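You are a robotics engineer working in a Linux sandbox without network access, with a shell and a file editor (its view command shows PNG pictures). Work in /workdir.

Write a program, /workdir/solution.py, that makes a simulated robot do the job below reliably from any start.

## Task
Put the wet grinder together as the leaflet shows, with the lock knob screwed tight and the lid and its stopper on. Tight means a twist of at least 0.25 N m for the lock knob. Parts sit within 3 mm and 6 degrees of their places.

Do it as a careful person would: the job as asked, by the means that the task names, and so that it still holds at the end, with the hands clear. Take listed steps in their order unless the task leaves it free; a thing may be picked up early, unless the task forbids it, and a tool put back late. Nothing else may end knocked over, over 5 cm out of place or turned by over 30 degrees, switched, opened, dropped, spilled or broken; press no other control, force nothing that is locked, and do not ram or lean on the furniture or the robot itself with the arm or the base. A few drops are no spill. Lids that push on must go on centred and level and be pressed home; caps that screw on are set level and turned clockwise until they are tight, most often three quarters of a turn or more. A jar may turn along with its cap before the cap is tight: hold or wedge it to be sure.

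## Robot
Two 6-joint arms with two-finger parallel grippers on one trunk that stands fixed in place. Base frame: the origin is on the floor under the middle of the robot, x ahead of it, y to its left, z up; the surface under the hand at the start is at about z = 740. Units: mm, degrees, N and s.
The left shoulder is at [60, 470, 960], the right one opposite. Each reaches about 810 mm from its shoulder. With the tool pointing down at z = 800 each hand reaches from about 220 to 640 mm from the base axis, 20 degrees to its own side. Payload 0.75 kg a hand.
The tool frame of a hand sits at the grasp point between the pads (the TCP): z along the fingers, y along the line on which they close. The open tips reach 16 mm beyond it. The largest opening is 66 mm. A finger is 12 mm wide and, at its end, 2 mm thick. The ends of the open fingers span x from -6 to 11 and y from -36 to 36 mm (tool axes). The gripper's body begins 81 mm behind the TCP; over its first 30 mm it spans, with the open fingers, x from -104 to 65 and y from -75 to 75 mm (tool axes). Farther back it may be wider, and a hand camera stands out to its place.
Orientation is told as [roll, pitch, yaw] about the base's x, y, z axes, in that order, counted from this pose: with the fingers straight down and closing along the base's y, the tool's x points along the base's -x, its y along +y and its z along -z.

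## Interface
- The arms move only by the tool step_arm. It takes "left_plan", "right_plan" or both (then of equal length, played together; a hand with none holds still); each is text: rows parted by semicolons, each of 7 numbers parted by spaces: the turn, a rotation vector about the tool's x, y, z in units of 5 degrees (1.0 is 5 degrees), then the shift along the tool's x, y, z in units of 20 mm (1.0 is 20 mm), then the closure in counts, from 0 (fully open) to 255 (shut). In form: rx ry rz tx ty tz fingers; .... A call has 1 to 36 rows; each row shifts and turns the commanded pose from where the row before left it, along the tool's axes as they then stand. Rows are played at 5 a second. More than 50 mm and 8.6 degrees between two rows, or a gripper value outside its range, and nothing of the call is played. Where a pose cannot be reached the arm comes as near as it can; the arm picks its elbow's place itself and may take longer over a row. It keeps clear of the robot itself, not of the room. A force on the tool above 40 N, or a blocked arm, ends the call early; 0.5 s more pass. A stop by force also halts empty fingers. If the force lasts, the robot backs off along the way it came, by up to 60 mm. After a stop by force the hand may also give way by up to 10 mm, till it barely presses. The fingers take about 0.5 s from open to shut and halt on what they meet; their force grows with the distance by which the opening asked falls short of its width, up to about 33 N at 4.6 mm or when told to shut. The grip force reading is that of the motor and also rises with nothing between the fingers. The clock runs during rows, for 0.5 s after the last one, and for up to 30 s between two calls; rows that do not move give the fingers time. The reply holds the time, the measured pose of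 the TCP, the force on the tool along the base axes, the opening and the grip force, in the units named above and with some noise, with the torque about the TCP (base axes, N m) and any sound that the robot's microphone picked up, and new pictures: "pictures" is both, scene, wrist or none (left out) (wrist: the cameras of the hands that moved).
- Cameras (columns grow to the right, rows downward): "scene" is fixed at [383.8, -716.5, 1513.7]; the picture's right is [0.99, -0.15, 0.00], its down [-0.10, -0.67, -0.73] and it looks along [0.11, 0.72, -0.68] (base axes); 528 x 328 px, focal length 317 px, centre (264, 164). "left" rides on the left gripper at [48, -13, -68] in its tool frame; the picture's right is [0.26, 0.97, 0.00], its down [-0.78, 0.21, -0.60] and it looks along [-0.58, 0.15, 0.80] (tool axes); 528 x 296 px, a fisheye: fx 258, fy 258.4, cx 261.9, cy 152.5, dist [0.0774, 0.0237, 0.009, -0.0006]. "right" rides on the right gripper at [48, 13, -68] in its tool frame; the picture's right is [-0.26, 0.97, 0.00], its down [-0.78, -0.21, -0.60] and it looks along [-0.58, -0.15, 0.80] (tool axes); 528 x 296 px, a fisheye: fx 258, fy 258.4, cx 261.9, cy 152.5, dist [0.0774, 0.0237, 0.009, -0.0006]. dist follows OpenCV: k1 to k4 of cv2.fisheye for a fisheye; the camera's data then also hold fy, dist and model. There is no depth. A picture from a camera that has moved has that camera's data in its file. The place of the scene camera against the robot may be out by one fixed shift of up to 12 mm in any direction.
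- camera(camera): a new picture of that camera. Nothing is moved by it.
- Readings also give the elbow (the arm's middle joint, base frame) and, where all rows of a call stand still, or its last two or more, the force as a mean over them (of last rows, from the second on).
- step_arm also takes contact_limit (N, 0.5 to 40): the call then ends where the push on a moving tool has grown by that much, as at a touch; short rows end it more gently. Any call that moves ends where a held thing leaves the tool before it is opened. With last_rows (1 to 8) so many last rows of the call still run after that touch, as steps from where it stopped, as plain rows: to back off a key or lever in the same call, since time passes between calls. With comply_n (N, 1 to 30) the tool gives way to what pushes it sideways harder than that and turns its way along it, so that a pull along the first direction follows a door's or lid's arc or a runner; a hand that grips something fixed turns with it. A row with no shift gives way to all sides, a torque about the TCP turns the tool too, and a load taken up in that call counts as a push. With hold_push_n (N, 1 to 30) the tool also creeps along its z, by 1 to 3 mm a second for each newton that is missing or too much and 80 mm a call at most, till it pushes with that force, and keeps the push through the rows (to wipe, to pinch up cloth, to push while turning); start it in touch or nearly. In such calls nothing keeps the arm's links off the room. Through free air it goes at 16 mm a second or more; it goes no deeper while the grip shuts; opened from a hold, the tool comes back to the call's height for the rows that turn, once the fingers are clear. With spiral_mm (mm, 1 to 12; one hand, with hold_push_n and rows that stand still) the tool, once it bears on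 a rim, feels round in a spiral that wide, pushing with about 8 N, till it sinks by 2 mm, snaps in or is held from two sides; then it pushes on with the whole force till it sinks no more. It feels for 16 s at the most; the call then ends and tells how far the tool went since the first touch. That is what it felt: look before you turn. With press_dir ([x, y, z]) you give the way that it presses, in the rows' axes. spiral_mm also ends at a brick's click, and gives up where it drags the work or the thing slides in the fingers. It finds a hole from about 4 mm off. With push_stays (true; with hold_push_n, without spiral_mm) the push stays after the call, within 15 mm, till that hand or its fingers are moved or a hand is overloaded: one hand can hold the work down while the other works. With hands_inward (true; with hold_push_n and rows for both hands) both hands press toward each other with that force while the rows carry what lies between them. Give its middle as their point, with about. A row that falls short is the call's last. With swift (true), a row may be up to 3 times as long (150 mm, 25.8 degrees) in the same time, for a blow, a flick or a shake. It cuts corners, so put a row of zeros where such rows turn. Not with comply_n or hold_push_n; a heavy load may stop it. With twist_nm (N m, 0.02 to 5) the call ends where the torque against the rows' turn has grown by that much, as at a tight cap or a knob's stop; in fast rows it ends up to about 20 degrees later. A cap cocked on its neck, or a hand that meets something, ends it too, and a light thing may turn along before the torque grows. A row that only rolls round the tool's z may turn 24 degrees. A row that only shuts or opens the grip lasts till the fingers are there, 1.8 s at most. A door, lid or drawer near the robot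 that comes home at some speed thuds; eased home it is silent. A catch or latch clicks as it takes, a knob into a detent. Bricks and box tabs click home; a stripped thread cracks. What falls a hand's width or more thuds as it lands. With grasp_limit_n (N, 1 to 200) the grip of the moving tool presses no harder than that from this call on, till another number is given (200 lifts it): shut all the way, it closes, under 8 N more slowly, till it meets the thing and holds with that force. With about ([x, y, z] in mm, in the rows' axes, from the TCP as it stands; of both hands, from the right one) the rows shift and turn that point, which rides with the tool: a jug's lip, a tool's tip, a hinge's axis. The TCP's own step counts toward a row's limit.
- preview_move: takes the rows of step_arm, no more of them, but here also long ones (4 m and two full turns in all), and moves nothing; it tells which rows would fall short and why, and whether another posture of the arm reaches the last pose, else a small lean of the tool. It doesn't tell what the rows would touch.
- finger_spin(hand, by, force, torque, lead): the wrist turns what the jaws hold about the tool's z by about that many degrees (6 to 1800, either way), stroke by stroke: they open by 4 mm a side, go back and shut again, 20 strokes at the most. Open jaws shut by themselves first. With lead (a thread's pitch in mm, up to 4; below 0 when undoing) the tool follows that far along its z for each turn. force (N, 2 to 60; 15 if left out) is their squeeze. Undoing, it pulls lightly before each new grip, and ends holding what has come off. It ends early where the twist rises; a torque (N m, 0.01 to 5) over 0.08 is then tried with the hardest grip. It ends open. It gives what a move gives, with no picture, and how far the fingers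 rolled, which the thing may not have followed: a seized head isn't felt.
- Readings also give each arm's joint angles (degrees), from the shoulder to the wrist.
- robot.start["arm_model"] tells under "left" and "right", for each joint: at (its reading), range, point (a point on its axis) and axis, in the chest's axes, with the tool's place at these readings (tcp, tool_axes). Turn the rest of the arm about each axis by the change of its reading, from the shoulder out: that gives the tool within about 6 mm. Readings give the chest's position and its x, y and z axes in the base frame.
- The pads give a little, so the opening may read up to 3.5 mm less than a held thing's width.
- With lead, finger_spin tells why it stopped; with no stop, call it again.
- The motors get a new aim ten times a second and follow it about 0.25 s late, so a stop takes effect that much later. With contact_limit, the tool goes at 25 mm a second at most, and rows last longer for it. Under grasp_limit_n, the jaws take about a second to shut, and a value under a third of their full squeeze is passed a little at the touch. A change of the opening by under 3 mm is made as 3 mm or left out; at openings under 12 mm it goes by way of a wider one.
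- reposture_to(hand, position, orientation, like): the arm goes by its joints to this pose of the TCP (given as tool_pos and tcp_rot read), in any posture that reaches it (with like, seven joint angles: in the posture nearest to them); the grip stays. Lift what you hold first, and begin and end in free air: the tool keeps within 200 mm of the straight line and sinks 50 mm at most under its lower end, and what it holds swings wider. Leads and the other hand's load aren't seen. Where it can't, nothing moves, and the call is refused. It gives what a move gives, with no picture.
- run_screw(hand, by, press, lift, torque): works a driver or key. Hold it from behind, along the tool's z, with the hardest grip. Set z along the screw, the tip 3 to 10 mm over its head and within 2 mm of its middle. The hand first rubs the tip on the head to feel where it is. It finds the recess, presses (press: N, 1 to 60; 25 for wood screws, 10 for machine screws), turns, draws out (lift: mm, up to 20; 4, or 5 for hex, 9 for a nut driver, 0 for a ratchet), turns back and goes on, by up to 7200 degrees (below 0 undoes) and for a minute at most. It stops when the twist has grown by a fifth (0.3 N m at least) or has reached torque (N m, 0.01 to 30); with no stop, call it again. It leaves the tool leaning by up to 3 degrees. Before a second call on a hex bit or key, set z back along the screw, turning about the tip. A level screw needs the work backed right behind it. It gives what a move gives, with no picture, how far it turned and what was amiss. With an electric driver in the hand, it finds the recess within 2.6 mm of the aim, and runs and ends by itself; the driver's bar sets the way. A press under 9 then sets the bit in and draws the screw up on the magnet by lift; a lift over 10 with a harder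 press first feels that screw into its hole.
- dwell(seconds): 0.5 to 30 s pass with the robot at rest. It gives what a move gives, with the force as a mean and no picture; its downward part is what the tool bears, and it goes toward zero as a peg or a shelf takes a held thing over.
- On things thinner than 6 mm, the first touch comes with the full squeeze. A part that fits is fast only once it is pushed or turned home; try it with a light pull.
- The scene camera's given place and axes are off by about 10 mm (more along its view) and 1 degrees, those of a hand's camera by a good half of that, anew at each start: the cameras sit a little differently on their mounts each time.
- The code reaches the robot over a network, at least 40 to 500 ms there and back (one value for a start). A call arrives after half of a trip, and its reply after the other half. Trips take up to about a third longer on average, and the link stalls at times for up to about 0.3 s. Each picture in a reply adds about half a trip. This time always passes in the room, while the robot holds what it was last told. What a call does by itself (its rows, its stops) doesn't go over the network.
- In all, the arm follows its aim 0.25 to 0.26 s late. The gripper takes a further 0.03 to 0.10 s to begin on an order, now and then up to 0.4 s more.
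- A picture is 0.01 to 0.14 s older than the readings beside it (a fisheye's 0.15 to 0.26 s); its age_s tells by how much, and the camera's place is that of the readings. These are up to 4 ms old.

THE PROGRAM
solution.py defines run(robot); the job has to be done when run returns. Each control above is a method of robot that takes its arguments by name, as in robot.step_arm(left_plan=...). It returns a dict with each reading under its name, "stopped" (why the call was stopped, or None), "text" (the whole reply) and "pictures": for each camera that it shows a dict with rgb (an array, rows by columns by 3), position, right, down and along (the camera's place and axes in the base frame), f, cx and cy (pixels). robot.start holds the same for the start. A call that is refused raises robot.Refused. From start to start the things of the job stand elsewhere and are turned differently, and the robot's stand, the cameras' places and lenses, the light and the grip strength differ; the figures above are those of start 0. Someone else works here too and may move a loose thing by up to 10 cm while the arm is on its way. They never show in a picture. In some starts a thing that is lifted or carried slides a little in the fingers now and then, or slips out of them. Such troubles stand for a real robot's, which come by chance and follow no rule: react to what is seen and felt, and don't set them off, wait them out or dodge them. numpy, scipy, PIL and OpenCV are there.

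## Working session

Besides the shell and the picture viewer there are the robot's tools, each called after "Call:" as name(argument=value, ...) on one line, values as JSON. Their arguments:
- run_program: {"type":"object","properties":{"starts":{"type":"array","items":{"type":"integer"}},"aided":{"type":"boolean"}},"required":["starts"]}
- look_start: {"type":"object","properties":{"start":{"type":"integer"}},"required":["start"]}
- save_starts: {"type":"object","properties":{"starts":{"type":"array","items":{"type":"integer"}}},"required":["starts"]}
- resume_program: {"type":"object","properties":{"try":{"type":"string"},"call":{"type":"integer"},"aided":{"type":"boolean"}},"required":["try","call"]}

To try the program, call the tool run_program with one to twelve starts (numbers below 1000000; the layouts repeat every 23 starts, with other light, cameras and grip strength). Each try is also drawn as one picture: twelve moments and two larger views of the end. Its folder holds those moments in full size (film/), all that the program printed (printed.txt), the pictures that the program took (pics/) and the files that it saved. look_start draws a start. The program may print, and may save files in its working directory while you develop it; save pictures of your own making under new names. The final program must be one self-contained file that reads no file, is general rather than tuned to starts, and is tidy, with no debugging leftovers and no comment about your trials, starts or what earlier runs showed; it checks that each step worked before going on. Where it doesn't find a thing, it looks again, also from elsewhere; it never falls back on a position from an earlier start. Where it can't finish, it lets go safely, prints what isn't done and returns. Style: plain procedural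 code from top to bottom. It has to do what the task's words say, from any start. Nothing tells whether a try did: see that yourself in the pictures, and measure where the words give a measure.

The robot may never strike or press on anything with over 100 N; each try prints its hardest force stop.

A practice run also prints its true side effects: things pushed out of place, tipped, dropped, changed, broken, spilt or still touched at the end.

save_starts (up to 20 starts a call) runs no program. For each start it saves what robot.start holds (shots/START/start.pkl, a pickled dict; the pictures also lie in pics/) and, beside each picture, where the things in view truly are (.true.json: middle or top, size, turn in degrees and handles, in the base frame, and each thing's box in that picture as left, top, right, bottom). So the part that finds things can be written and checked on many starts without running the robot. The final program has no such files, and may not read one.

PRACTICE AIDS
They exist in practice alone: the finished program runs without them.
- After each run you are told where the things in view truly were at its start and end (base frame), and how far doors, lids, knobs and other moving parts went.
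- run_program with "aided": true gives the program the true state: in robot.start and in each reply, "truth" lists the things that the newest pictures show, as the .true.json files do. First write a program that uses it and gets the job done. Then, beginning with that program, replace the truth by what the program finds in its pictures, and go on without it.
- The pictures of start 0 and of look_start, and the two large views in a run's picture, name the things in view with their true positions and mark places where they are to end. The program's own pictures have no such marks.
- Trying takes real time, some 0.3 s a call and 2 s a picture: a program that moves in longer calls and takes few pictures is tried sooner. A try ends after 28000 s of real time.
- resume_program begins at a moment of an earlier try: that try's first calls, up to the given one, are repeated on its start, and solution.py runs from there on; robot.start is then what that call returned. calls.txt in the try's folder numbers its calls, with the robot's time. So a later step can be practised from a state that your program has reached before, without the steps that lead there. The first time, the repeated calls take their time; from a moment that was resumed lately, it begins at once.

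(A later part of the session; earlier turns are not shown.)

View /workdir/tmp/a.png

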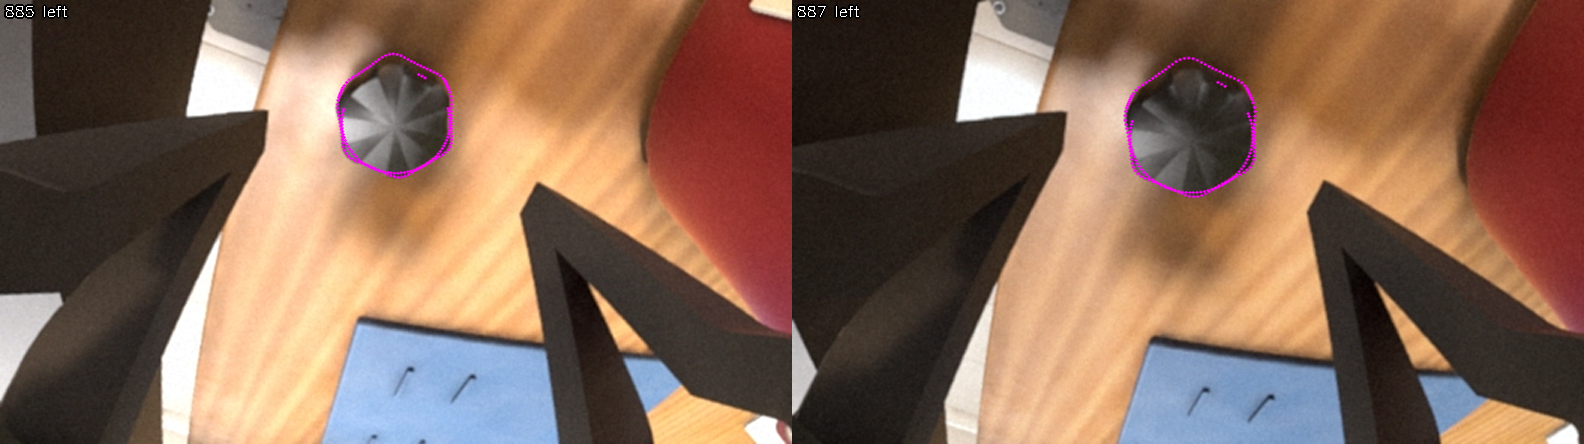

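```bash
cd /workdir; ls; wc -l src/*.py; ls runs 2>/dev/null | tail; cat mk.py; cat /tmp/fresh.py /tmp/resume.py
```

```text
build.sh
cal.py
dv.py
errfit.py
geo.py
kba.py
lg.sh
lib0.py
mk.py
pics
runs
sfm.py
shots
solution.py
src
start0
t_cal.py
tmp
tools.py
   183 src/10_kinematics.py
   273 src/20_motion.py
   198 src/25_shapes.py
    63 src/30_camera.py
   138 src/35_calibration.py
   172 src/40_fitting.py
   151 src/45_finding.py
   247 src/50_planning.py
   136 src/55_travel.py
   103 src/60_survey.py
   175 src/65_handling.py
   128 src/70_fitting_parts.py
   149 src/80_job.py
    38 src/dev.py
  2154 total
026_start1
026_start2
026_start3
026_start4
027_start28
027_start29
027_start30
027_start31
027_start32
027_start33
"mk.py [run tag]: build solution.py with dev hooks; with a run and a checkpoint tag, embed that state for resume_program"
import sys,glob,pickle,zlib,base64,ast
src=''.join(open(f).read() for f in sorted(glob.glob('/workdir/src/[0-9]*.py')))+open('/workdir/src/dev.py').read()
if len(sys.argv)>2:
    f=open(glob.glob('/workdir/runs/%s/log.pkl'%sys.argv[1])[0],'rb'); ck=None
    while True:
        try: n,k=pickle.load(f)
        except Exception: break
        if n=='checkpoint' and k['tag']==sys.argv[2]: ck=k
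    st=ck['state']
    import numpy as np
    for a in st['arms'].values():
        for key,v in (('load',0.0),('bias',np.zeros((2,6))),('anchored',True)):
            if not hasattr(a,key): setattr(a,key,v)
    src+='RESUME=%r\n'%base64.b64encode(zlib.compress(pickle.dumps((ck['n'],st)))).decode(); print('call',ck['n'])
src+=open('/tmp/main.py').read(); ast.parse(src); open('/workdir/solution.py','w').write(src)
def run(robot):
    begin(Spy(robot)); tracing(); work()
def run(robot):
    restore(robot); tracing(); work()
```

```bash
cd /workdir; cat src/0* src/10_kinematics.py src/20_motion.py 2>/dev/null
```

```text
"""Assembles the wet grinder with both arms. Units are mm, degrees and N; poses are 4 x 4 matrices."""
from itertools import product
from types import SimpleNamespace

import cv2
import numpy as np
from scipy.sparse.csgraph import dijkstra
from scipy.spatial import ConvexHull
from scipy.spatial.transform import Rotation

cv2.setNumThreads(1)

LEFT, RIGHT = "left", "right"
HANDS = (LEFT, RIGHT)
TABLE = 740.0
MAT = 748.0
UP = np.array([0.0, 0.0, 1.0])

state = SimpleNamespace()


class Trouble(Exception):
    """A step did not work out."""


# ---------------------------------------------------------------- geometry

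def norm(v):
    return np.linalg.norm(v, axis=-1)


def unit(v):
    v = np.asarray(v, float)
    return v / (norm(v)[..., None] + 1e-12)


def wrap(angle, period=360.0):
    return (angle + period / 2) % period - period / 2


def frame(position=(0, 0, 0), rotation=np.eye(3)):
    pose = np.eye(4)
    pose[:3, :3], pose[:3, 3] = rotation, position
    return pose


def shift(x=0.0, y=0.0, z=0.0):
    return frame((x, y, z))


def axis_turn(axis, degrees):
    c, s = np.cos(np.radians(degrees)), np.sin(np.radians(degrees))
    i, j = (axis + 1) % 3, (axis + 2) % 3
    pose = np.eye(4)
    pose[i, i], pose[i, j], pose[j, i], pose[j, j] = c, -s, s, c
    return pose


def rx(degrees):
    return axis_turn(0, degrees)


def ry(degrees):
    return axis_turn(1, degrees)


def rz(degrees):
    return axis_turn(2, degrees)


def twist(v):
    """Pose from a shift (mm) and a rotation vector (degrees)."""
    return frame(v[:3], cv2.Rodrigues(np.radians(np.asarray(v[3:6], float)))[0])


def untwist(pose):
    return np.r_[pose[:3, 3], np.degrees(Rotation.from_matrix(pose[:3, :3]).as_rotvec())]


def inv(pose):
    return frame(-pose[:3, :3].T @ pose[:3, 3], pose[:3, :3].T)


def apply(pose, points):
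    return np.asarray(points, float) @ pose[:3, :3].T + pose[:3, 3]


def blend(a, b, share):
    return a @ twist(untwist(inv(a) @ b) * share)


def heading(v):
    return np.degrees(np.arctan2(v[1], v[0]))


def angle(a, b):
    return np.degrees(np.arccos(np.clip(unit(a) @ unit(b), -1, 1)))


def pointing(position, azimuth, lean, spin=0.0):
    """Tool pose that leans from straight down toward an azimuth; spin 0 has the camera underneath."""
    return frame(position) @ rz(azimuth) @ ry(180 - lean) @ rz(spin)


# ---------------------------------------------------------------- arm model

SHOULDER = {LEFT: np.array([60.0, 470.0, 960.0]), RIGHT: np.array([60.0, -470.0, 960.0])}
SENSE = {LEFT: -1.0, RIGHT: 1.0}
UPPER_ARM, FOREARM, HAND_LENGTH = (59.5, 0.0, 300.0), 300.0, 199.7
LOWEST = np.array([-170.0, -95.0, 19.0, -170.0, 10.0, -171.0])
HIGHEST = np.array([170.0, 69.5, 160.0, 170.0, 123.0, 171.0])


def links(hand, q):
    """Frames of the upper arm, the forearm and the tool at the joint angles q."""
    s = SENSE[hand]
    upper = frame(SHOULDER[hand]) @ rz(s * q[0]) @ ry(q[1])
    fore = upper @ frame(UPPER_ARM) @ ry(q[2]) @ rz(s * q[3])
    tool = fore @ shift(z=FOREARM) @ ry(q[4]) @ rz(s * q[5]) @ shift(z=HAND_LENGTH)
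    return upper, fore, tool


def forward(hand, q):
    return links(hand, q)[2]


def inverse(hand, pose, flip=False):
    """Elbow-up joint angles for a tool pose or an array of them; out of reach the arm is stretched toward it."""
    s = SENSE[hand]
    x, y, z = np.moveaxis(pose[..., :3, 3] - pose[..., :3, 2] * HAND_LENGTH - SHOULDER[hand], -1, 0)
    upper, crank = np.hypot(UPPER_ARM[0], UPPER_ARM[2]), np.arctan2(UPPER_ARM[0], UPPER_ARM[2])
    bend = np.arccos(np.clip((x * x + y * y + z * z - upper ** 2 - FOREARM ** 2) / (2 * upper * FOREARM), -1, 1))
    pitch = np.arctan2(np.hypot(x, y), z) - np.arctan2(FOREARM * np.sin(bend), upper + FOREARM * np.cos(bend))
    waist = np.arctan2(y, x)
    cos_w, sin_w, cos_p, sin_p = (f(a)[..., None] for a in (waist, pitch + bend) for f in (np.cos, np.sin))
    ahead = cos_w * pose[..., 0, :3] + sin_w * pose[..., 1, :3]
    mx, my = cos_p * ahead - sin_p * pose[..., 2, :3], cos_w * pose[..., 1, :3] - sin_w * pose[..., 0, :3]
    mz = sin_p * ahead + cos_p * pose[..., 2, :3]
    side = -1 if flip else 1
    roll, spin = np.arctan2(side * my[..., 2], side * mx[..., 2]), np.arctan2(side * mz[..., 1], -side * mz[..., 0])
    return np.degrees(np.stack([s * waist, pitch - crank, bend + crank, s * roll, side * np.arccos(mz[..., 2].clip(-1, 1)), s * spin], -1))


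def slack(q):
    """Degrees left to the nearest joint limit; the stretched elbow and wrist count as limits."""
    return np.minimum(q - LOWEST, HIGHEST - q).min(-1)


def mounting(hand, errors):
    """Where the arm truly stands. errors: six joint offsets, the camera's and the stand's twist."""
    return frame(SHOULDER[hand]) @ twist(errors[12:18]) @ frame(-SHOULDER[hand])


def true_tool(hand, q):
    arm = state.arms[hand]
    return arm.stand @ forward(hand, q + arm.errors[:6]) @ arm.jaws


def true_camera(hand, q, errors=None):
    errors, given = state.arms[hand].errors if errors is None else errors, state.arms[hand].mount
    seat = frame(given[:3, 3] + errors[6:9], twist(errors[6:12])[:3, :3] @ given[:3, :3])
    return mounting(hand, errors) @ forward(hand, q + errors[:6]) @ seat


def lens(hand):
    """The hand camera's pose in the tool frame."""
    return inv(true_tool(hand, LOWEST)) @ true_camera(hand, LOWEST)


def joints_for(hand, pose):
    """Joint readings at which the tool truly has this pose."""
    arm = state.arms[hand]
    return inverse(hand, inv(arm.stand) @ pose @ inv(arm.jaws)) - arm.errors[:6]


def tool_pose(hand):
    return true_tool(hand, state.arms[hand].q)


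def bearing(hand, position):
    return heading(np.asarray(position)[:2] - SHOULDER[hand][:2])


# ---------------------------------------------------------------- motion

OPEN, SHUT = 0, 255
FULL_OPENING = 66.0
SAG = np.array([(0, 0.19, 0.11, 0, 0.07, 0), (0, 0.15, 0.156, 0.6, 0.35, 0)])
FRICTION = np.array([(0.28, 0, 0.1, 0.12, 0.12, 0.25), (0, 0.085, 0.055, 0, 0, 0)])
COMPLIANCE = np.array([0.05, 0.014, 0.017, 0.05, 0.035, 0.3])
LIFTING_LIMIT = 100.0
JERK = np.array([0.11, 0.06, 0.06, 0.11, 0.09, 0.1])
JOINT_SETS = [np.flatnonzero([n >> j & 1 for j in range(6)]) for n in range(1, 64)]


def read_pose(reply, hand):
    turn = Rotation.from_euler("xyz", reply[hand + "_tcp_rot"], degrees=True).as_matrix()
    return frame(reply[hand + "_tool_pos"], turn @ np.diag([-1.0, 1.0, -1.0]))


def picture_pose(picture):
    u, _, v = np.linalg.svd(np.array([picture["right"], picture["down"], picture["along"]], float).T)
    return frame(picture["position"], u @ v)


def take_readings(reply):
    for hand, arm in state.arms.items():
        arm.q = inverse(hand, read_pose(reply, hand), reply[hand + "_joint angles"][5] < 0)
        arm.opening = reply[hand + "_opening"]
        arm.force = np.array(reply[hand + "_ft_force"], float)
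        arm.torque = np.array(reply[hand + "_wrist_torque"], float)
    return reply


def begin(robot):
    state.robot, state.shapes = robot, make_shapes()
    state.arms, state.poses, state.held, state.lost, state.grips, state.mounted = {}, {}, {}, {}, {}, {}
    for hand in HANDS:
        mount = inv(read_pose(robot.start, hand)) @ picture_pose(robot.start["pictures"][hand])
        mount[:3, 3] = 48, 13 * SENSE[hand], -68
        state.arms[hand] = SimpleNamespace(errors=np.zeros(18), stand=np.eye(4), jaws=np.eye(4), mount=mount,
                                           grip=OPEN, tint=np.zeros(2), load=0.0, bias=np.zeros((2, 6)))
    take_readings(robot.start)
    for hand in HANDS:
        anchor(hand)


def anchor(hand):
    """Makes the arm's aim known again by sending it to where it is."""
    arm = state.arms[hand]
    arm.aim, arm.anchored = arm.q + band(hand, arm.q).mean(0), True
    pose = forward(hand, arm.aim)
    turn = Rotation.from_matrix(pose[:3, :3] @ np.diag([-1.0, 1.0, -1.0])).as_euler("xyz", degrees=True)
    try:
        take_readings(state.robot.reposture_to(hand=hand, position=pose[:3, 3].tolist(), orientation=turn.tolist()))
    except state.robot.Refused:
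        arm.aim, arm.anchored = arm.q.copy(), False


def steady(hand):
    """Anchors the arm, except under a load that it would sink with."""
    if not state.arms[hand].anchored or state.arms[hand].load < 10:
        anchor(hand)


def row_text(steps, grips):
    return "; ".join(" ".join("%.5f" % v for v in np.r_[s[3:] / 5, s[:3] / 20]) + " %d" % g
                     for s, g in zip(steps, grips))


def play(paths, **options):
    """Sends the arms' aims along equally long lists of joint angles, one row each."""
    count = len(next(iter(paths.values())))
    for first in range(0, count, 36):
        plans = {}
        for hand, path in paths.items():
            arm = state.arms[hand]
            poses = [forward(hand, q) for q in [arm.aim] + list(path[first:first + 36])]
            steps = [untwist(inv(a) @ b) for a, b in zip(poses, poses[1:])]
            plans[hand + "_plan"] = row_text(steps, [arm.grip] * len(steps))
            arm.aim = np.array(path[first:first + 36][-1])
        reply = take_readings(state.robot.step_arm(**plans, **options))
        if reply["stopped"]:
            for hand in paths:
                state.arms[hand].aim, state.arms[hand].anchored = state.arms[hand].q.copy(), False
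            break
    check_holds()
    return reply


def check_holds():
    """Fingers that have shut altogether have lost what they held."""
    for hand, (name, grasp) in state.held.items():
        if state.arms[hand].opening < 1.5:
            state.lost[name] = (tool_pose(hand) @ state.held.pop(hand)[1])[:3, 3]
            set_load(hand, 0.0)
            raise Trouble("the %s slipped out of the %s hand" % (name, hand))


def timed(hand, corners, pace=1.0):
    """Rows along a chain of joint angles, eased in and out, within the limits for one row."""
    dense = [corners[0]]
    for a, b in zip(corners, corners[1:]):
        dense += list(np.linspace(a, b, int(np.abs(b - a).max() / 4) + 2)[1:])
    dense = np.array(dense)
    poses = [forward(hand, q) for q in dense]
    steps = np.array([untwist(inv(a) @ b) for a, b in zip(poses, poses[1:])])
    cost = np.max([norm(steps[:, :3]) / 40, norm(steps[:, 3:]) / 7.5, np.abs(np.diff(dense, axis=0)).max(1) / 8], 0)
    along = np.r_[0, np.cumsum(cost / pace + 1e-6)]
    count = int(np.ceil(along[-1] + 1.2 * min(1.0, along[-1] / 2)))
    speed = np.minimum(1.0, 0.4 * np.minimum(np.arange(count) + 1, count - np.arange(count)) + 0.1)
    marks = np.cumsum(speed) / speed.sum() * along[-1]
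    return list(np.array([np.interp(marks, along, column) for column in dense.T]).T)


def band(hand, q):
    """A joint sticks while its aim leads it by something between these two bounds, set by weight and friction."""
    arm = state.arms[hand]
    lever, droop = jacobian(hand, q, (0, 0, -150))[2], arm.load * COMPLIANCE * jacobian(hand, q, (0, 0, 15))[2]
    friction = FRICTION[0] + FRICTION[1] * np.abs(lever) + 0.33 * np.abs(droop)
    return SAG[0] + SAG[1] * lever + droop + np.outer((-1, 1), friction) + arm.bias


def set_load(hand, weight):
    state.arms[hand].load, state.arms[hand].bias = weight, np.zeros((2, 6))


def follow(hand, path, **options):
    """Takes the arm along joint angles, aiming ahead of them by what weight and friction hold back."""
    arm = state.arms[hand]
    lead, aims = arm.aim - arm.q, []
    for before, q in zip([arm.q] + list(path), path):
        bounds = band(hand, q)
        lead = np.clip(np.clip(lead, *bounds) + 5 * (q - before), *bounds)
        aims.append(q + lead)
    return play({hand: timed_again(hand, aims)}, **options)


def relax(hand):
    """Eases the aims to where the arm bears its load and presses on nothing."""
    arm = state.arms[hand]
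    play({hand: timed_again(hand, np.linspace(arm.aim, arm.q + band(hand, arm.q).mean(0), 4)[1:])})


def timed_again(hand, aims):
    """Splits any row that has become too long."""
    rows, last = [], state.arms[hand].aim
    for q in aims:
        step = untwist(inv(forward(hand, last)) @ forward(hand, q))
        count = int(max(norm(step[:3]) / 47, norm(step[3:]) / 8.3)) + 1
        rows += list(np.linspace(last, q, count + 1)[1:])
        last = q
    return rows


def straight(hand, start, goal):
    """Joint angles along the tool's straight way between two poses."""
    step = untwist(inv(start) @ goal)
    count = int(max(norm(step[:3]) / 12, norm(step[3:]) / 5)) + 2
    return [joints_for(hand, blend(start, goal, share)) for share in np.linspace(0, 1, count)]


def glide(hand, goal, pace=0.5, **options):
    return follow(hand, timed(hand, straight(hand, tool_pose(hand), goal), pace), **options)


def jacobian(hand, q, point):
    """Shift of a point that rides with the tool, and the tool's turn, per degree of each joint."""
    pose = true_tool(hand, q)
    moved = [true_tool(hand, q + step) for step in np.eye(6) * 0.01]
    return 100 * np.array([np.r_[apply(m, point) - apply(pose, point), untwist(m @ inv(pose))[3:]] for m in moved]).T


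def offset(hand, goal, point):
    """The shift of a point that rides with the tool, and the turn, that are left to a goal."""
    pose = tool_pose(hand)
    return np.r_[apply(goal, point) - apply(pose, point), untwist(goal @ inv(pose))[3:]]


def can_lift(hand, q):
    """Whether the shoulder is strong enough to raise the load at this reach."""
    return -state.arms[hand].load * jacobian(hand, q, (0, 0, 0))[2, 1] < LIFTING_LIMIT


def joint_step(slopes, miss, lifting):
    """The joint changes that best make up a miss, given that every joint that is moved jerks and may fall short."""
    sizes, best = norm(slopes.T), (np.inf, np.zeros(6))
    for joints in JOINT_SETS:
        change, part, doubt = np.zeros(6), slopes[:, joints], 0.1 * sizes
        change[joints] = np.linalg.solve(part.T @ part + np.diag(doubt[joints] ** 2), part.T @ miss)
        cost = np.sum((slopes @ change - miss) ** 2) + np.sum((doubt * change) ** 2) + np.sum((JERK * sizes)[joints] ** 2)
        if cost < best[0] and (lifting or change[1] >= 0):
            best = cost, change
    return best[1]


def step_toward(hand, goal, point, tolerance):
    """One short step toward a goal; a joint that did not follow last time is pushed a little harder."""
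    arm, scale = state.arms[hand], np.r_[tolerance, 0.8, 0.8, 0.8]
    before, levers, (low, high) = arm.q, jacobian(hand, arm.q, point), band(hand, arm.q)
    most = 0.3 + 4 * COMPLIANCE * norm(levers[:3].T)
    lead = np.clip(arm.aim - arm.q, low - most, high + most)
    lifting = can_lift(hand, arm.q)
    change = joint_step(levers / scale[:, None], offset(hand, goal, point) / scale, lifting)
    lead = np.where(change > 0, np.maximum(lead + 0.7 * change, high + change - 0.05), lead)
    lead = np.where(change < 0, np.minimum(lead + 0.7 * change, low + change + 0.05), lead)
    if change[0] == 0:
        lead[0] = 0
    if change[1] == 0 and not lifting:
        lead[1] = (low[1] + high[1]) / 2
    if play({hand: timed_again(hand, [arm.q + lead])})["stopped"]:
        relax(hand)
        raise Trouble("the %s arm met something" % hand)
    followed = np.array([change < 0, change > 0]) * ((arm.q - before) * np.sign(change) > np.maximum(0.15, 0.7 * np.abs(change)))
    arm.bias = np.clip(arm.bias + 0.35 * followed * (arm.aim - arm.q - band(hand, arm.q)), -0.5, 0.5)


def settle(hand, goal, point=(0, 0, 0), tolerance=(0.6, 0.6, 1.5), tries=8):
    """Brings a point of the tool to its place."""
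    for _ in range(tries):
        miss = offset(hand, goal, point) / np.r_[tolerance, 2.2, 2.2, 1.5]
        if max(norm(miss[:2]), np.abs(miss).max()) < 1:
            break
        step_toward(hand, goal, point, tolerance)


def push_of(hand):
    """How hard a sinking tool presses down, beyond its load and the joints' friction."""
    arm = state.arms[hand]
    return arm.force[2] + 0.9 * arm.load - 3.0


def descend(hand, goal, point=(0, 0, 0), step=4.0, push=3.5, tolerance=0.6):
    """Lowers the tool straight to a goal in short steps; returns how far above it something holds it up, else 0."""
    height, stalls = -offset(hand, goal, point)[2], 0
    while height > 0.4 * step:
        step_toward(hand, raised(goal, max(height - step, 0)), point, (tolerance, tolerance, 0.5 + 0.2 * step))
        before, height = height, -offset(hand, goal, point)[2]
        stalls = stalls + 1 if before - height < 0.3 * min(step, before) else 0
        if stalls and push_of(hand) > push or stalls > 5:
            return height
    return 0.0


def hold_still(hand, rows=1, **options):
    return play({hand: [state.arms[hand].aim] * rows}, **options)


def set_grip(hand, closure, **options):
    state.arms[hand].grip = int(closure)
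    return hold_still(hand, 3, **options)


def open_to(hand, opening):
    """Opens the fingers with the arm at ease; that may shift the arm's aim."""
    relax(hand)
    set_grip(hand, closure_for(opening))
    anchor(hand)


def press(hand, force):
    """Pushes straight down with about this force, by aiming each joint ahead by its share of it."""
    arm = state.arms[hand]
    for share in (0.4, 0.7, 1, 1, 1):
        levers = -jacobian(hand, arm.q, (0, 0, 0))[2]
        low, high = band(hand, arm.q)
        lead = (low + high) / 2 + (high - low) / 2 * np.clip(levers, -1, 1) + share * force * COMPLIANCE * levers
        if play({hand: timed_again(hand, np.linspace(arm.aim, arm.q + lead, 3)[1:])})["stopped"]:
            return anchor(hand)
    relax(hand)


def closure_for(opening):
    return int(np.clip(round(255 * (1 - opening / FULL_OPENING)), OPEN, SHUT))
```

```bash
cd /workdir; cat src/25_shapes.py src/30_camera.py src/35_calibration.py
```

```text
# ---------------------------------------------------------------- shapes

CELL = 0.5


def distance_map(polygon):
    """Signed distances to a polygon on a grid around it."""
    low = polygon.min(0) - 30
    size = ((polygon.max(0) + 30 - low) / CELL).astype(int)
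    mask = np.zeros(size[::-1], np.uint8)
    cv2.fillPoly(mask, [((polygon - low) / CELL * 16).round().astype(np.int32)], 1, shift=4)
    outer, inner = (cv2.distanceTransform(m, cv2.DIST_L2, cv2.DIST_MASK_PRECISE) for m in (1 - mask, mask))
    return low, (CELL * (outer - np.maximum(inner - 1, 0))).astype(np.float16)


def look_up(chart, x, y):
    low, image = chart
    u, v = (x - low[0]) / CELL + 0.5, (y - low[1]) / CELL + 0.5
    i, j = u.clip(0, image.shape[1] - 1), v.clip(0, image.shape[0] - 1)
    return image[j.astype(int), i.astype(int)] + 0.8 * CELL * np.hypot(u - i, v - j)


def circle(radii, count=48):
    turns = np.arange(count) * 2 * np.pi / count
    return np.c_[np.cos(turns), np.sin(turns)] * np.reshape(radii, (-1, 1))


def rectangle(x0, x1, y0, y1):
    return np.array([(x0, y0), (x1, y0), (x1, y1), (x0, y1)], float)


def sweep(colour, outline, profile, hollow=False):
    """A body along z: an outline (None for a turned body) widened by each (offset, z) of a profile."""
    profile = np.array(profile, float)
    ring = circle(0.3) if outline is None else np.array(outline, float)
    sides = unit(np.roll(ring, -1, 0) - ring) @ [[0, -1], [1, 0]]
    mitre = (sides + np.roll(sides, 1, 0)) / (1 + (sides * np.roll(sides, 1, 0)).sum(1))[:, None]
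    offsets = profile[:, 0] - 0.3 if outline is None else profile[:, 0]
    corners = np.array([np.c_[ring + max(offset, -0.2 if offset < -90 else offset) * mitre, np.full(len(ring), z)]
                        for offset, z in zip(offsets, profile[:, 1])])
    slopes = unit(np.roll(profile, -1, 0) - profile) @ [[0, -1], [1, 0]]
    faces = np.array([np.c_[outward * sides, np.full(len(ring), upward)] for outward, upward in slopes])
    real = (profile[:, 0] > -90)
    edges = np.r_[np.concatenate([corners, np.roll(corners, -1, 1), faces, np.roll(faces, 1, 0)], -1)[real],
                  np.concatenate([corners, np.roll(corners, -1, 0), faces, np.roll(faces, 1, 1)], -1)[real & np.roll(real, -1)]]
    edges = edges.reshape(-1, 4, 3)
    if hollow:
        edges[:, 2:] *= np.where(np.abs(edges[:, 2:, 2:]) > 0.5, 1, -1)
    return SimpleNamespace(colour=colour, edges=edges, hollow=hollow, planes=None, profile=distance_map(profile),
                           outline=None if outline is None else distance_map(ring))


def turned(colour, *profile):
    """A turned body from its (radius, z) corners, going outward, up and back."""
    ends = [] if profile[0][0] != 0 else [(-99, profile[-1][1]), (-99, profile[0][1])]
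    return sweep(colour, None, [p for p in profile if p[0] != 0] + ends)


def prism(colour, outline, z0, z1, hollow=False):
    return sweep(colour, outline, [(0, z0), (0, z1), (-99, z1), (-99, z0)], hollow)


def block_corners(sections):
    return np.array([[(x, y, z) for x, y in rectangle(x0, x1, y0, y1)] for z, x0, x1, y0, y1 in sections])


def block(sections, spacing, pose=np.eye(4)):
    """A convex body from its cross-sections (z, x0, x1, y0, y1)."""
    rings = apply(pose, block_corners(sections))
    planes = np.unique(ConvexHull(rings.reshape(-1, 3)).equations.round(5), axis=0)
    lines = [line for a, b in zip(rings, rings[1:]) for line in zip(a, b)]
    for a, b in zip(rings, rings[1:]):
        for ring in np.linspace(a, b, int(abs(a[0, 2] - b[0, 2]) / spacing) + 2):
            lines += zip(ring, np.roll(ring, -1, 0))
    edges = []
    for a, b in lines:
        heights = planes[:, :3] @ (a + b) / 2 + planes[:, 3]
        touching = planes[heights > heights.max() - 0.01, :3]
        edges.append((a, b, touching[0], touching[-1]))
    return SimpleNamespace(colour="any", edges=edges, hollow=False, planes=planes)


def local_distance(shape, points):
    x, y, z = apply(shape.laid, points).T
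    result = np.full(len(x), 999.0)
    for body in shape.bodies:
        if body.planes is not None:
            away = (points @ body.planes[:, :3].T + body.planes[:, 3]).max(1)
        else:
            away = look_up(body.profile, np.hypot(x, y) if body.outline is None else look_up(body.outline, x, y), z)
        result = np.maximum(result, -away) if body.hollow else np.minimum(result, away)
    return result


def make_shape(bodies, spacing, laid=np.eye(4)):
    """Joins bodies and lists points along their edges, each with its tangent and its two faces' normals."""
    rows, colours = [], []
    for body in bodies:
        for a, b, n, m in body.edges:
            count = int(norm(b - a) / spacing) + 1
            rows += [(a + (b - a) * (k + 0.5) / count, (b - a) / count, n, m) for k in range(count)]
            colours += [body.colour] * count
    rows = np.array(rows) @ laid[:3, :3]
    rows[:, 0] += inv(laid)[:3, 3]
    shape = SimpleNamespace(bodies=bodies, laid=laid)
    outside = local_distance(shape, rows[:, 0] + 1.2 * unit(rows[:, 2] + rows[:, 3])) > 0.1
    shape.points, shape.steps, shape.normals = rows[outside, 0], rows[outside, 1], rows[outside, 2:]
    shape.colours = np.array(colours)[outside]
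    shape.sharp = (shape.normals[:, 0] * shape.normals[:, 1]).sum(1) < 0.75
    shape.middle = (shape.points.min(0) + shape.points.max(0)) / 2
    shape.radius = norm(shape.points - shape.middle).max()
    farthest_first = shape.points[np.argsort(-norm(shape.points - shape.middle))]
    shape.skin = farthest_first[np.unique((farthest_first / (1.8 * spacing)).round(), axis=0, return_index=True)[1]]
    return shape


FINGER = ((16, -2, 8.5, 0, 1.5), (-45, -19, 24, 0, 24), (-75, -28, 24, 0, 28))
FINGER_OUTLINE = ((16, -1.7, 8.4, 0, 0.1), (-36, -11.8, 20.7, -0.3, 17.8))
PALM = (((-75, -30, 8, -77, 77), (-97, -30, 8, -77, 77)), ((-97, -40, 25, -40, 40), (-215, -40, 40, -40, 40)),
        ((-95, -120, -30, -30, 30), (-137, -120, -30, -30, 30)), ((-66, 30, 65, -32, 32), (-100, 8, 65, -32, 32)))


def make_shapes():
    """The robot's hand and the grinder's parts. A part's origin is under its middle; a roller's is its stone's middle."""
    turns = np.arange(48) * np.pi / 24
    squircle = circle(100 / (np.abs(np.cos(turns)) ** 5 + np.abs(np.sin(turns)) ** 5) ** 0.2)
    channel = np.array([(16.3, -16.3), (16.3, -14.2), (31.5, -14.2), (31.5, -8.2), (27.5, -8.2), (27.5, -12.1), (16.3, -12.1),
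                        (16.3, 12.1), (27.5, 12.1), (27.5, 8.2), (31.5, 8.2), (31.5, 14.2), (16.3, 14.2)])
    quarters = [rz(-90 * k)[:2, :2] for k in range(4)]
    lips = [prism("cream", rectangle(27.5, 31.5, *ys) @ turn, 0, 58.7) for turn in quarters for ys in ((-12, -6), (6, 12))]
    blade = [(7.6, 22), (16, 22), (16, 0), (72, 0), (78, 6), (78, 68), (72, 74), (7.6, 74)]
    shapes = {
        "finger": make_shape([block(FINGER, 6)], 4),
        "jaws": make_shape([block(FINGER_OUTLINE, 99, pose) for pose in finger_poses(np.eye(4), FULL_OPENING)], 1),
        "palm": make_shape([block(sections, 16) for sections in PALM], 10),
        "forearm": make_shape([block(((-30, -45, 45, -45, 45), (FOREARM + 20, -40, 40, -40, 40)), 40)], 25),
        "board": make_shape([prism("mat", rectangle(-135, 135, -165, 165), 0, 8)], 12),
        "mat": make_shape([prism("mat", rectangle(-233, 233, -125, 125), 0, 8)], 12),
        "leaflet": make_shape([block(((0, 0, 300, -210, 210), (260, 149, 151, -210, 210)), 300)], 15),
        "base": make_shape([sweep("red", squircle, [(21, 8), (23.3, 13), (21.5, 108), (12, 126.5), (2, 130.5), (-99, 130.5), (-99, 8)]),
                            prism("clear", 1.14 * squircle, 0, 9), turned("any", (0, 130), (78, 130), (78, 138), (0, 138))], 8),
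        "post": make_shape([turned("any", (0, 138), (7.4, 138), (7.4, 212.5), (3.8, 213), (3.8, 269), (0, 269)),
                            prism("any", rectangle(-6.25, 6.25, -4, 4), 211, 228.3)], 2),
        "drum": make_shape([turned("any", (8.5, 0), (104, 0), (104, 90), (107, 94), (106, 95.5), (102.5, 95.5), (102, 17.3), (94, 17.4),
                                   (13, 17.3), (13, 74.5), (8.5, 74.5))], 6),
        "holder": make_shape([prism("cream", np.concatenate([channel @ turn for turn in quarters]), 0, 62)] + lips
                             + [prism("any", rectangle(-6.8, 6.8, -4.5, 4.5), 45, 62.01, hollow=True)], 3),
        "roller": make_shape([turned("stone", (0, -25), (31, -25), (33.7, -22), (33.7, 22), (31, 25), (0, 25)),
                              turned("any", (0, 24), (5, 24), (5, 34.5), (8.6, 34.5), (8.6, 41.3), (0, 41.3)),
                              turned("cream", (0, -26.5), (11, -26.5), (11, -24), (0, -24))], 3, ry(-90)),
        "wiper": make_shape([prism("teal", blade, -2.5, 2.5), prism("teal", rectangle(0, 7.6, 22, 74), -8.7, 8.7)], 3, rx(-90)),
        "plate": make_shape([turned("cream", (4.3, 0), (30.8, 0), (30.8, 4), (14, 5.5), (14, 16), (4.3, 16))], 3),
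        "ring": make_shape([turned("orange", (4.3, 0), (11.9, 0), (11.9, 12), (4.3, 12))], 2),
        "knob": make_shape([prism("black", circle(18.5 + 1.05 * np.cos(6 * turns) + 0.15 * np.cos(12 * turns)), 9.5, 22.3),
                            turned("black", (4, 0), (10, 0), (10, 11), (4, 11)), turned("black", (0, 21), (17, 21), (17, 24), (0, 24))], 2),
        "lid": make_shape([turned("red", (99.5, 7.5), (107.5, 7.5), (107.5, 10.7), (99.5, 10.7)),
                           turned("clear", (0, 0), (99, 0), (99, 50), (90, 60), (23, 70), (0, 70)),
                           turned("red", (19.5, 69.5), (24.2, 69.5), (24.2, 88), (19.5, 88))], 6),
        "stopper": make_shape([turned("red", (0, 0), (18, 0), (19, 11), (24, 11), (24, 13.5), (9, 15), (9, 29), (0, 29))], 3),
    }
    shapes["jaws"].sharp[:] = shapes["knob"].sharp[:] = False
    return shapes


def kind_of(name):
    return name.split()[0]


def shape_of(name):
    return state.shapes[kind_of(name)]


MIRROR = np.diag([1.0, -1.0, 1.0, 1.0])


def finger_poses(tool, opening):
    return [tool @ side @ shift(y=opening / 2) for side in (np.eye(4), MIRROR)]


def arm_things(hand, q, opening):
    """The forearm, the palm and the two fingers as (shape, pose)."""
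    arm = state.arms[hand]
    fore, tool = (arm.stand @ link for link in links(hand, q + arm.errors[:6])[1:])
    tool = tool @ arm.jaws
    return ([(state.shapes["forearm"], fore), (state.shapes["palm"], tool)]
            + [(state.shapes["finger"], pose) for pose in finger_poses(tool, opening)])


def distance(things, points, reach=30.0):
    """Distance from each point to the nearest of the (shape, pose) things; beyond reach it is only a bound."""
    result = np.full(len(points), reach)
    for shape, pose in things:
        near = np.flatnonzero(norm(points - apply(pose, shape.middle)) < shape.radius + reach)
        if len(near):
            result[near] = np.minimum(result[near], local_distance(shape, apply(inv(pose), points[near])))
    return result


# ---------------------------------------------------------------- cameras

def make_view(hand, picture):
    """A hand camera's picture with the joint angles at which it was taken."""
    q = state.arms[hand].q
    view = SimpleNamespace(hand=hand, q=q, pose=true_camera(hand, q), rgb=picture["rgb"],
                           focal=np.array([picture["f"], picture["fy"]]), dist=np.array(picture["dist"]),
                           centre=np.array([picture["cx"], picture["cy"]]),
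                           hands={h: (arm.q, arm.opening) for h, arm in state.arms.items()},
                           held={h: (name, grasp.copy()) for h, (name, grasp) in state.held.items()})
    view.clear = np.pad(~finger_mask(view, 3)[1:-1, 1:-1], 1).astype(np.float32)
    return view


def project(view, points):
    """Pixels of points given in the base frame."""
    p = (np.asarray(points, float) - view.pose[:3, 3]) @ view.pose[:3, :3]
    r = norm(p[..., :2]) + 1e-9
    t = np.arctan2(r, p[..., 2])
    bent = t * np.polyval(np.r_[view.dist[::-1], 1.0], np.minimum(t * t, 2.0))
    return p[..., :2] * (bent / r)[..., None] * view.focal + view.centre


def camera_rays(view, pixels):
    """Unit rays in the camera's own frame."""
    p = (np.asarray(pixels, float) - view.centre) / view.focal
    r = norm(p) + 1e-9
    t = np.linspace(0, 1.4, 300)
    t = np.interp(r, t * np.polyval(np.r_[view.dist[::-1], 1.0], t * t), t)
    return np.concatenate([p * (np.sin(t) / r)[..., None], np.cos(t)[..., None]], -1)


def rays(view, pixels):
    return camera_rays(view, pixels) @ view.pose[:3, :3].T


def in_picture(view, pixels, border=2.0):
    height, width = view.rgb.shape[:2]
    return ((pixels >= border) & (pixels <= np.array([width, height]) - 1 - border)).all(-1)


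def sample(image, pixels):
    """Interpolated picture values at any array of pixels."""
    flat = np.asarray(pixels, np.float32).reshape(-1, 2)
    padded = np.zeros((len(flat) // 1024 * 1024 + 1024, 2), np.float32)
    padded[:len(flat)] = flat
    values = cv2.remap(image, padded.reshape(-1, 1024, 2), None, cv2.INTER_LINEAR, borderMode=cv2.BORDER_REPLICATE)
    return values.reshape((-1,) + image.shape[2:])[:len(flat)].reshape(np.shape(pixels)[:-1] + image.shape[2:])


def finger_mask(view, margin):
    """True where the camera's own fingers may cover the picture."""
    mask = np.zeros(view.rgb.shape[:2], np.uint8)
    tool = view.pose @ inv(lens(view.hand))
    for pose in finger_poses(tool, view.hands[view.hand][1]):
        corners = apply(pose, block_corners(FINGER))
        cuts = [np.linspace(a, b, 10) for a, b in zip(corners, corners[1:])]
        cuts = project(view, np.concatenate(cuts))
        for a, b in zip(cuts, cuts[1:]):
            cv2.fillConvexPoly(mask, cv2.convexHull(np.r_[a, b].round().astype(np.int32)), 1)
    return cv2.dilate(mask, cv2.getStructuringElement(cv2.MORPH_ELLIPSE, (2 * margin + 1,) * 2)) > 0


# ---------------------------------------------------------------- self-calibration

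ERROR_SIZES = np.array([1.5, 1.5, 1.5, 2, 2, 3, 4, 4, 4, 1, 1, 0.4, 1.5, 1.5, 1.5, 0.4, 0.7, 0.05])


def features(view):
    gray = cv2.cvtColor(view.rgb, cv2.COLOR_RGB2GRAY)
    sift = cv2.SIFT_create(1200, contrastThreshold=0.012, enable_precise_upscale=True)
    keys, words = sift.detectAndCompute(gray, (~finger_mask(view, 12)).astype(np.uint8))
    if len(keys) < 2:
        return np.zeros((0, 3)), np.zeros((0, 128), np.float32)
    return camera_rays(view, np.array([k.pt for k in keys])), np.sqrt(words / (words.sum(1, keepdims=True) + 1e-6))


def closest(origin_a, ray_a, origin_b, ray_b):
    """How far along two rays they pass each other."""
    base, dot = origin_b - origin_a, (ray_a * ray_b).sum(-1)
    a, b = (base * ray_a).sum(-1), (base * ray_b).sum(-1)
    return (a - dot * b) / (1 - dot ** 2 + 1e-9), (dot * a - b) / (1 - dot ** 2 + 1e-9)


def match_views(views, found, gate):
    """Pairs of rays to one point that agree with the camera poses within gate (radians)."""
    pairs = []
    for i, a in enumerate(views):
        for j, b in enumerate(views[:i]):
            (own_a, words_a), (own_b, words_b) = found[i], found[j]
            if min(len(own_a), len(own_b)) < 8 or angle(a.pose[:3, 2], b.pose[:3, 2]) > 100:
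                continue
            ray_a, ray_b = own_a @ a.pose[:3, :3].T, own_b @ b.pose[:3, :3].T
            planes = unit(np.cross(b.pose[:3, 3] - a.pose[:3, 3], ray_a))
            likeness = (words_a @ words_b.T) * (np.abs(planes.astype(np.float32) @ ray_b.T.astype(np.float32)) < gate)
            rows, best = np.arange(len(own_a)), likeness.argmax(1)
            first, mutual = likeness[rows, best], likeness.argmax(0)[best] == rows
            likeness[rows, best] = 0
            far_a, far_b = closest(a.pose[:3, 3], ray_a, b.pose[:3, 3], ray_b[best])
            good = mutual & (first > 0.88) & (1 - first < 0.55 * (1 - likeness.max(1)))
            good &= (np.minimum(far_a, far_b) > 60) & (np.maximum(far_a, far_b) < 1500)
            if good.sum() >= 6:
                pairs += [np.r_[i, j, own_a[k], own_b[best[k]], 0] for k in rows[good][:120]]
    return np.array(pairs).reshape(-1, 9)


def is_wood(rgb):
    r, g, b = np.moveaxis(np.asarray(rgb, np.float32) + 1, -1, 0)
    return (r > 1.12 * g) & (r < 2.0 * g) & (g > 1.12 * b) & (g > 40)


def match_table(views):
    """Pairs of rays to one spot of the table's grain, found by laying the pictures flat on the table."""
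    x, y = np.meshgrid(np.arange(200.0, 950), np.arange(-750.0, 750), indexing="ij")
    plane = np.stack([x, y, np.full_like(x, TABLE)], -1)
    flats = []
    for view in views:
        coarse = project(view, plane[::10, ::10]).astype(np.float32)
        grid = np.stack(np.meshgrid(np.arange(x.shape[1]), np.arange(x.shape[0])), -1).astype(np.float32) / 10
        pixels = cv2.remap(coarse, grid, None, cv2.INTER_LINEAR, borderValue=(-99, -99))
        smooth = cv2.GaussianBlur(view.rgb, (0, 0), 1)
        wood = cv2.erode((is_wood(smooth) & ~finger_mask(view, 6)).astype(np.uint8), np.ones((5, 5), np.uint8))
        usable = cv2.remap(wood, pixels, None, cv2.INTER_NEAREST)
        usable &= cv2.resize((norm(plane[::10, ::10] - view.pose[:3, 3]) < 1.7 * (view.pose[2, 3] - TABLE)).astype(np.uint8), x.shape[::-1])
        gray = np.log(cv2.remap(view.rgb[..., 1].astype(np.float32), pixels, None, cv2.INTER_CUBIC) .clip(0) + 5)
        grain = cv2.GaussianBlur(gray, (0, 0), 1.5) - cv2.GaussianBlur(gray, (0, 0), 5)
        flats.append((grain.astype(np.float16), cv2.erode(usable, np.ones((45, 45), np.uint8))[::25, ::25] > 0))
    pairs = []
    for i, a in enumerate(views):
        for j, b in enumerate(views[:i]):
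            for u, v in 25 * np.argwhere(flats[i][1] & flats[j][1]):
                if min(u, v) < 26 or u > x.shape[0] - 27 or v > x.shape[1] - 27:
                    continue
                score = cv2.matchTemplate(flats[j][0][u - 26:u + 27, v - 26:v + 27].astype(np.float32),
                                          flats[i][0][u - 20:u + 21, v - 20:v + 21].astype(np.float32), cv2.TM_CCOEFF_NORMED)
                m, n = np.unravel_index(score.argmax(), score.shape)
                if score[m, n] < 0.8 or min(m, n) == 0 or max(m, n) == 12:
                    continue
                s = score[m - 1:m + 2, n - 1:n + 2]
                curve = np.array([[s[0, 1] + s[2, 1] - 2 * s[1, 1], (s[2, 2] + s[0, 0] - s[0, 2] - s[2, 0]) / 4],
                                  [0, s[1, 0] + s[1, 2] - 2 * s[1, 1]]])
                curve[1, 0] = curve[0, 1]
                if np.linalg.eigvalsh(curve).max() > -0.002:
                    continue
                step = np.array([m - 6, n - 6]) - np.linalg.solve(curve, [s[2, 1] - s[0, 1], s[1, 2] - s[1, 0]]) / 2
                pairs.append(np.r_[i, j, unit(apply(inv(a.pose), plane[u, v])), unit(apply(inv(b.pose), plane[u, v] + np.r_[step, 0])), 1])
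    return np.array(pairs).reshape(-1, 9)


def pair_misses(poses, pairs):
    """In pixels: how far paired rays miss each other, and for the table's grain how far they meet off the table."""
    a, b = poses[pairs[:, 0].astype(int)], poses[pairs[:, 1].astype(int)]
    ray_a, ray_b = np.einsum("nij,nj->ni", a[:, :3, :3], pairs[:, 2:5]), np.einsum("nij,nj->ni", b[:, :3, :3], pairs[:, 5:8])
    base = unit(b[:, :3, 3] - a[:, :3, 3])
    cross_a, cross_b = np.cross(base, ray_a), np.cross(base, ray_b)
    apart = 260 * (cross_a * ray_b).sum(1) / np.hypot(norm(cross_a), norm(cross_b))
    wood = pairs[:, 8] > 0
    spots = [p[wood, :2, 3] + r[wood, :2] * ((TABLE - p[wood, 2, 3]) / r[wood, 2])[:, None] for p, r in ((a, ray_a), (b, ray_b))]
    return np.r_[apart[~wood], ((spots[0] - spots[1]) * [0.25, 0.5]).ravel()]


def adjust(views, pairs, scales):
    """Fits both arms' errors to the pairs; returns the share of pairs that then agree."""
    errors = np.concatenate([state.arms[hand].errors for hand in HANDS])
    prior = np.tile(0.5 / ERROR_SIZES, 2) ** 2

    def misses(values):
        return pair_misses(np.array([true_camera(v.hand, v.q, values.reshape(2, -1)[HANDS.index(v.hand)]) for v in views]), pairs)

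    for k, scale in enumerate(scales):
        miss = misses(errors)
        if k % 3 == 0:
            slopes = np.array([(misses(errors + step) - miss) / 0.01 for step in np.eye(36) * 0.01]).T
        weighted = slopes.T / (1 + (miss / scale) ** 2) ** 2 / max(1.0, scale) ** 2
        errors -= np.linalg.solve(weighted @ slopes + np.diag(prior), weighted @ miss + prior * errors)
    for hand, values in zip(HANDS, errors.reshape(2, -1)):
        state.arms[hand].errors, state.arms[hand].stand = values, mounting(hand, values)
    for view in views:
        view.pose = true_camera(view.hand, view.q)
    return float((np.abs(miss) < 1).mean())


def calibrate(views):
    found = [features(view) for view in views]
    adjust(views, match_views(views, found, 0.15), np.geomspace(25, 1.5, 12))
    pairs = match_views(views, found, 0.015)
    adjust(views, pairs, np.geomspace(3, 1, 6))
    return adjust(views, np.r_[pairs, match_table(views)], np.geomspace(3, 0.8, 9))


def find_jaws(views):
    """Measures where the open fingers truly are; they are what stays the same in all of a camera's pictures."""
    for hand in HANDS:
        own = [view for view in views if view.hand == hand]
        blank = SimpleNamespace(**vars(own[0]))
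        blank.rgb = np.percentile([view.rgb for view in own], 70, axis=0).astype(np.uint8)
        jaws, share = fit("jaws", np.eye(4), [blank], (1.5, 1.5, 1, 0.2, 0.2, 0.6), hand, pivot=(0, 0, 0))
        if share > 0.45:
            state.arms[hand].jaws = state.arms[hand].jaws @ jaws
```

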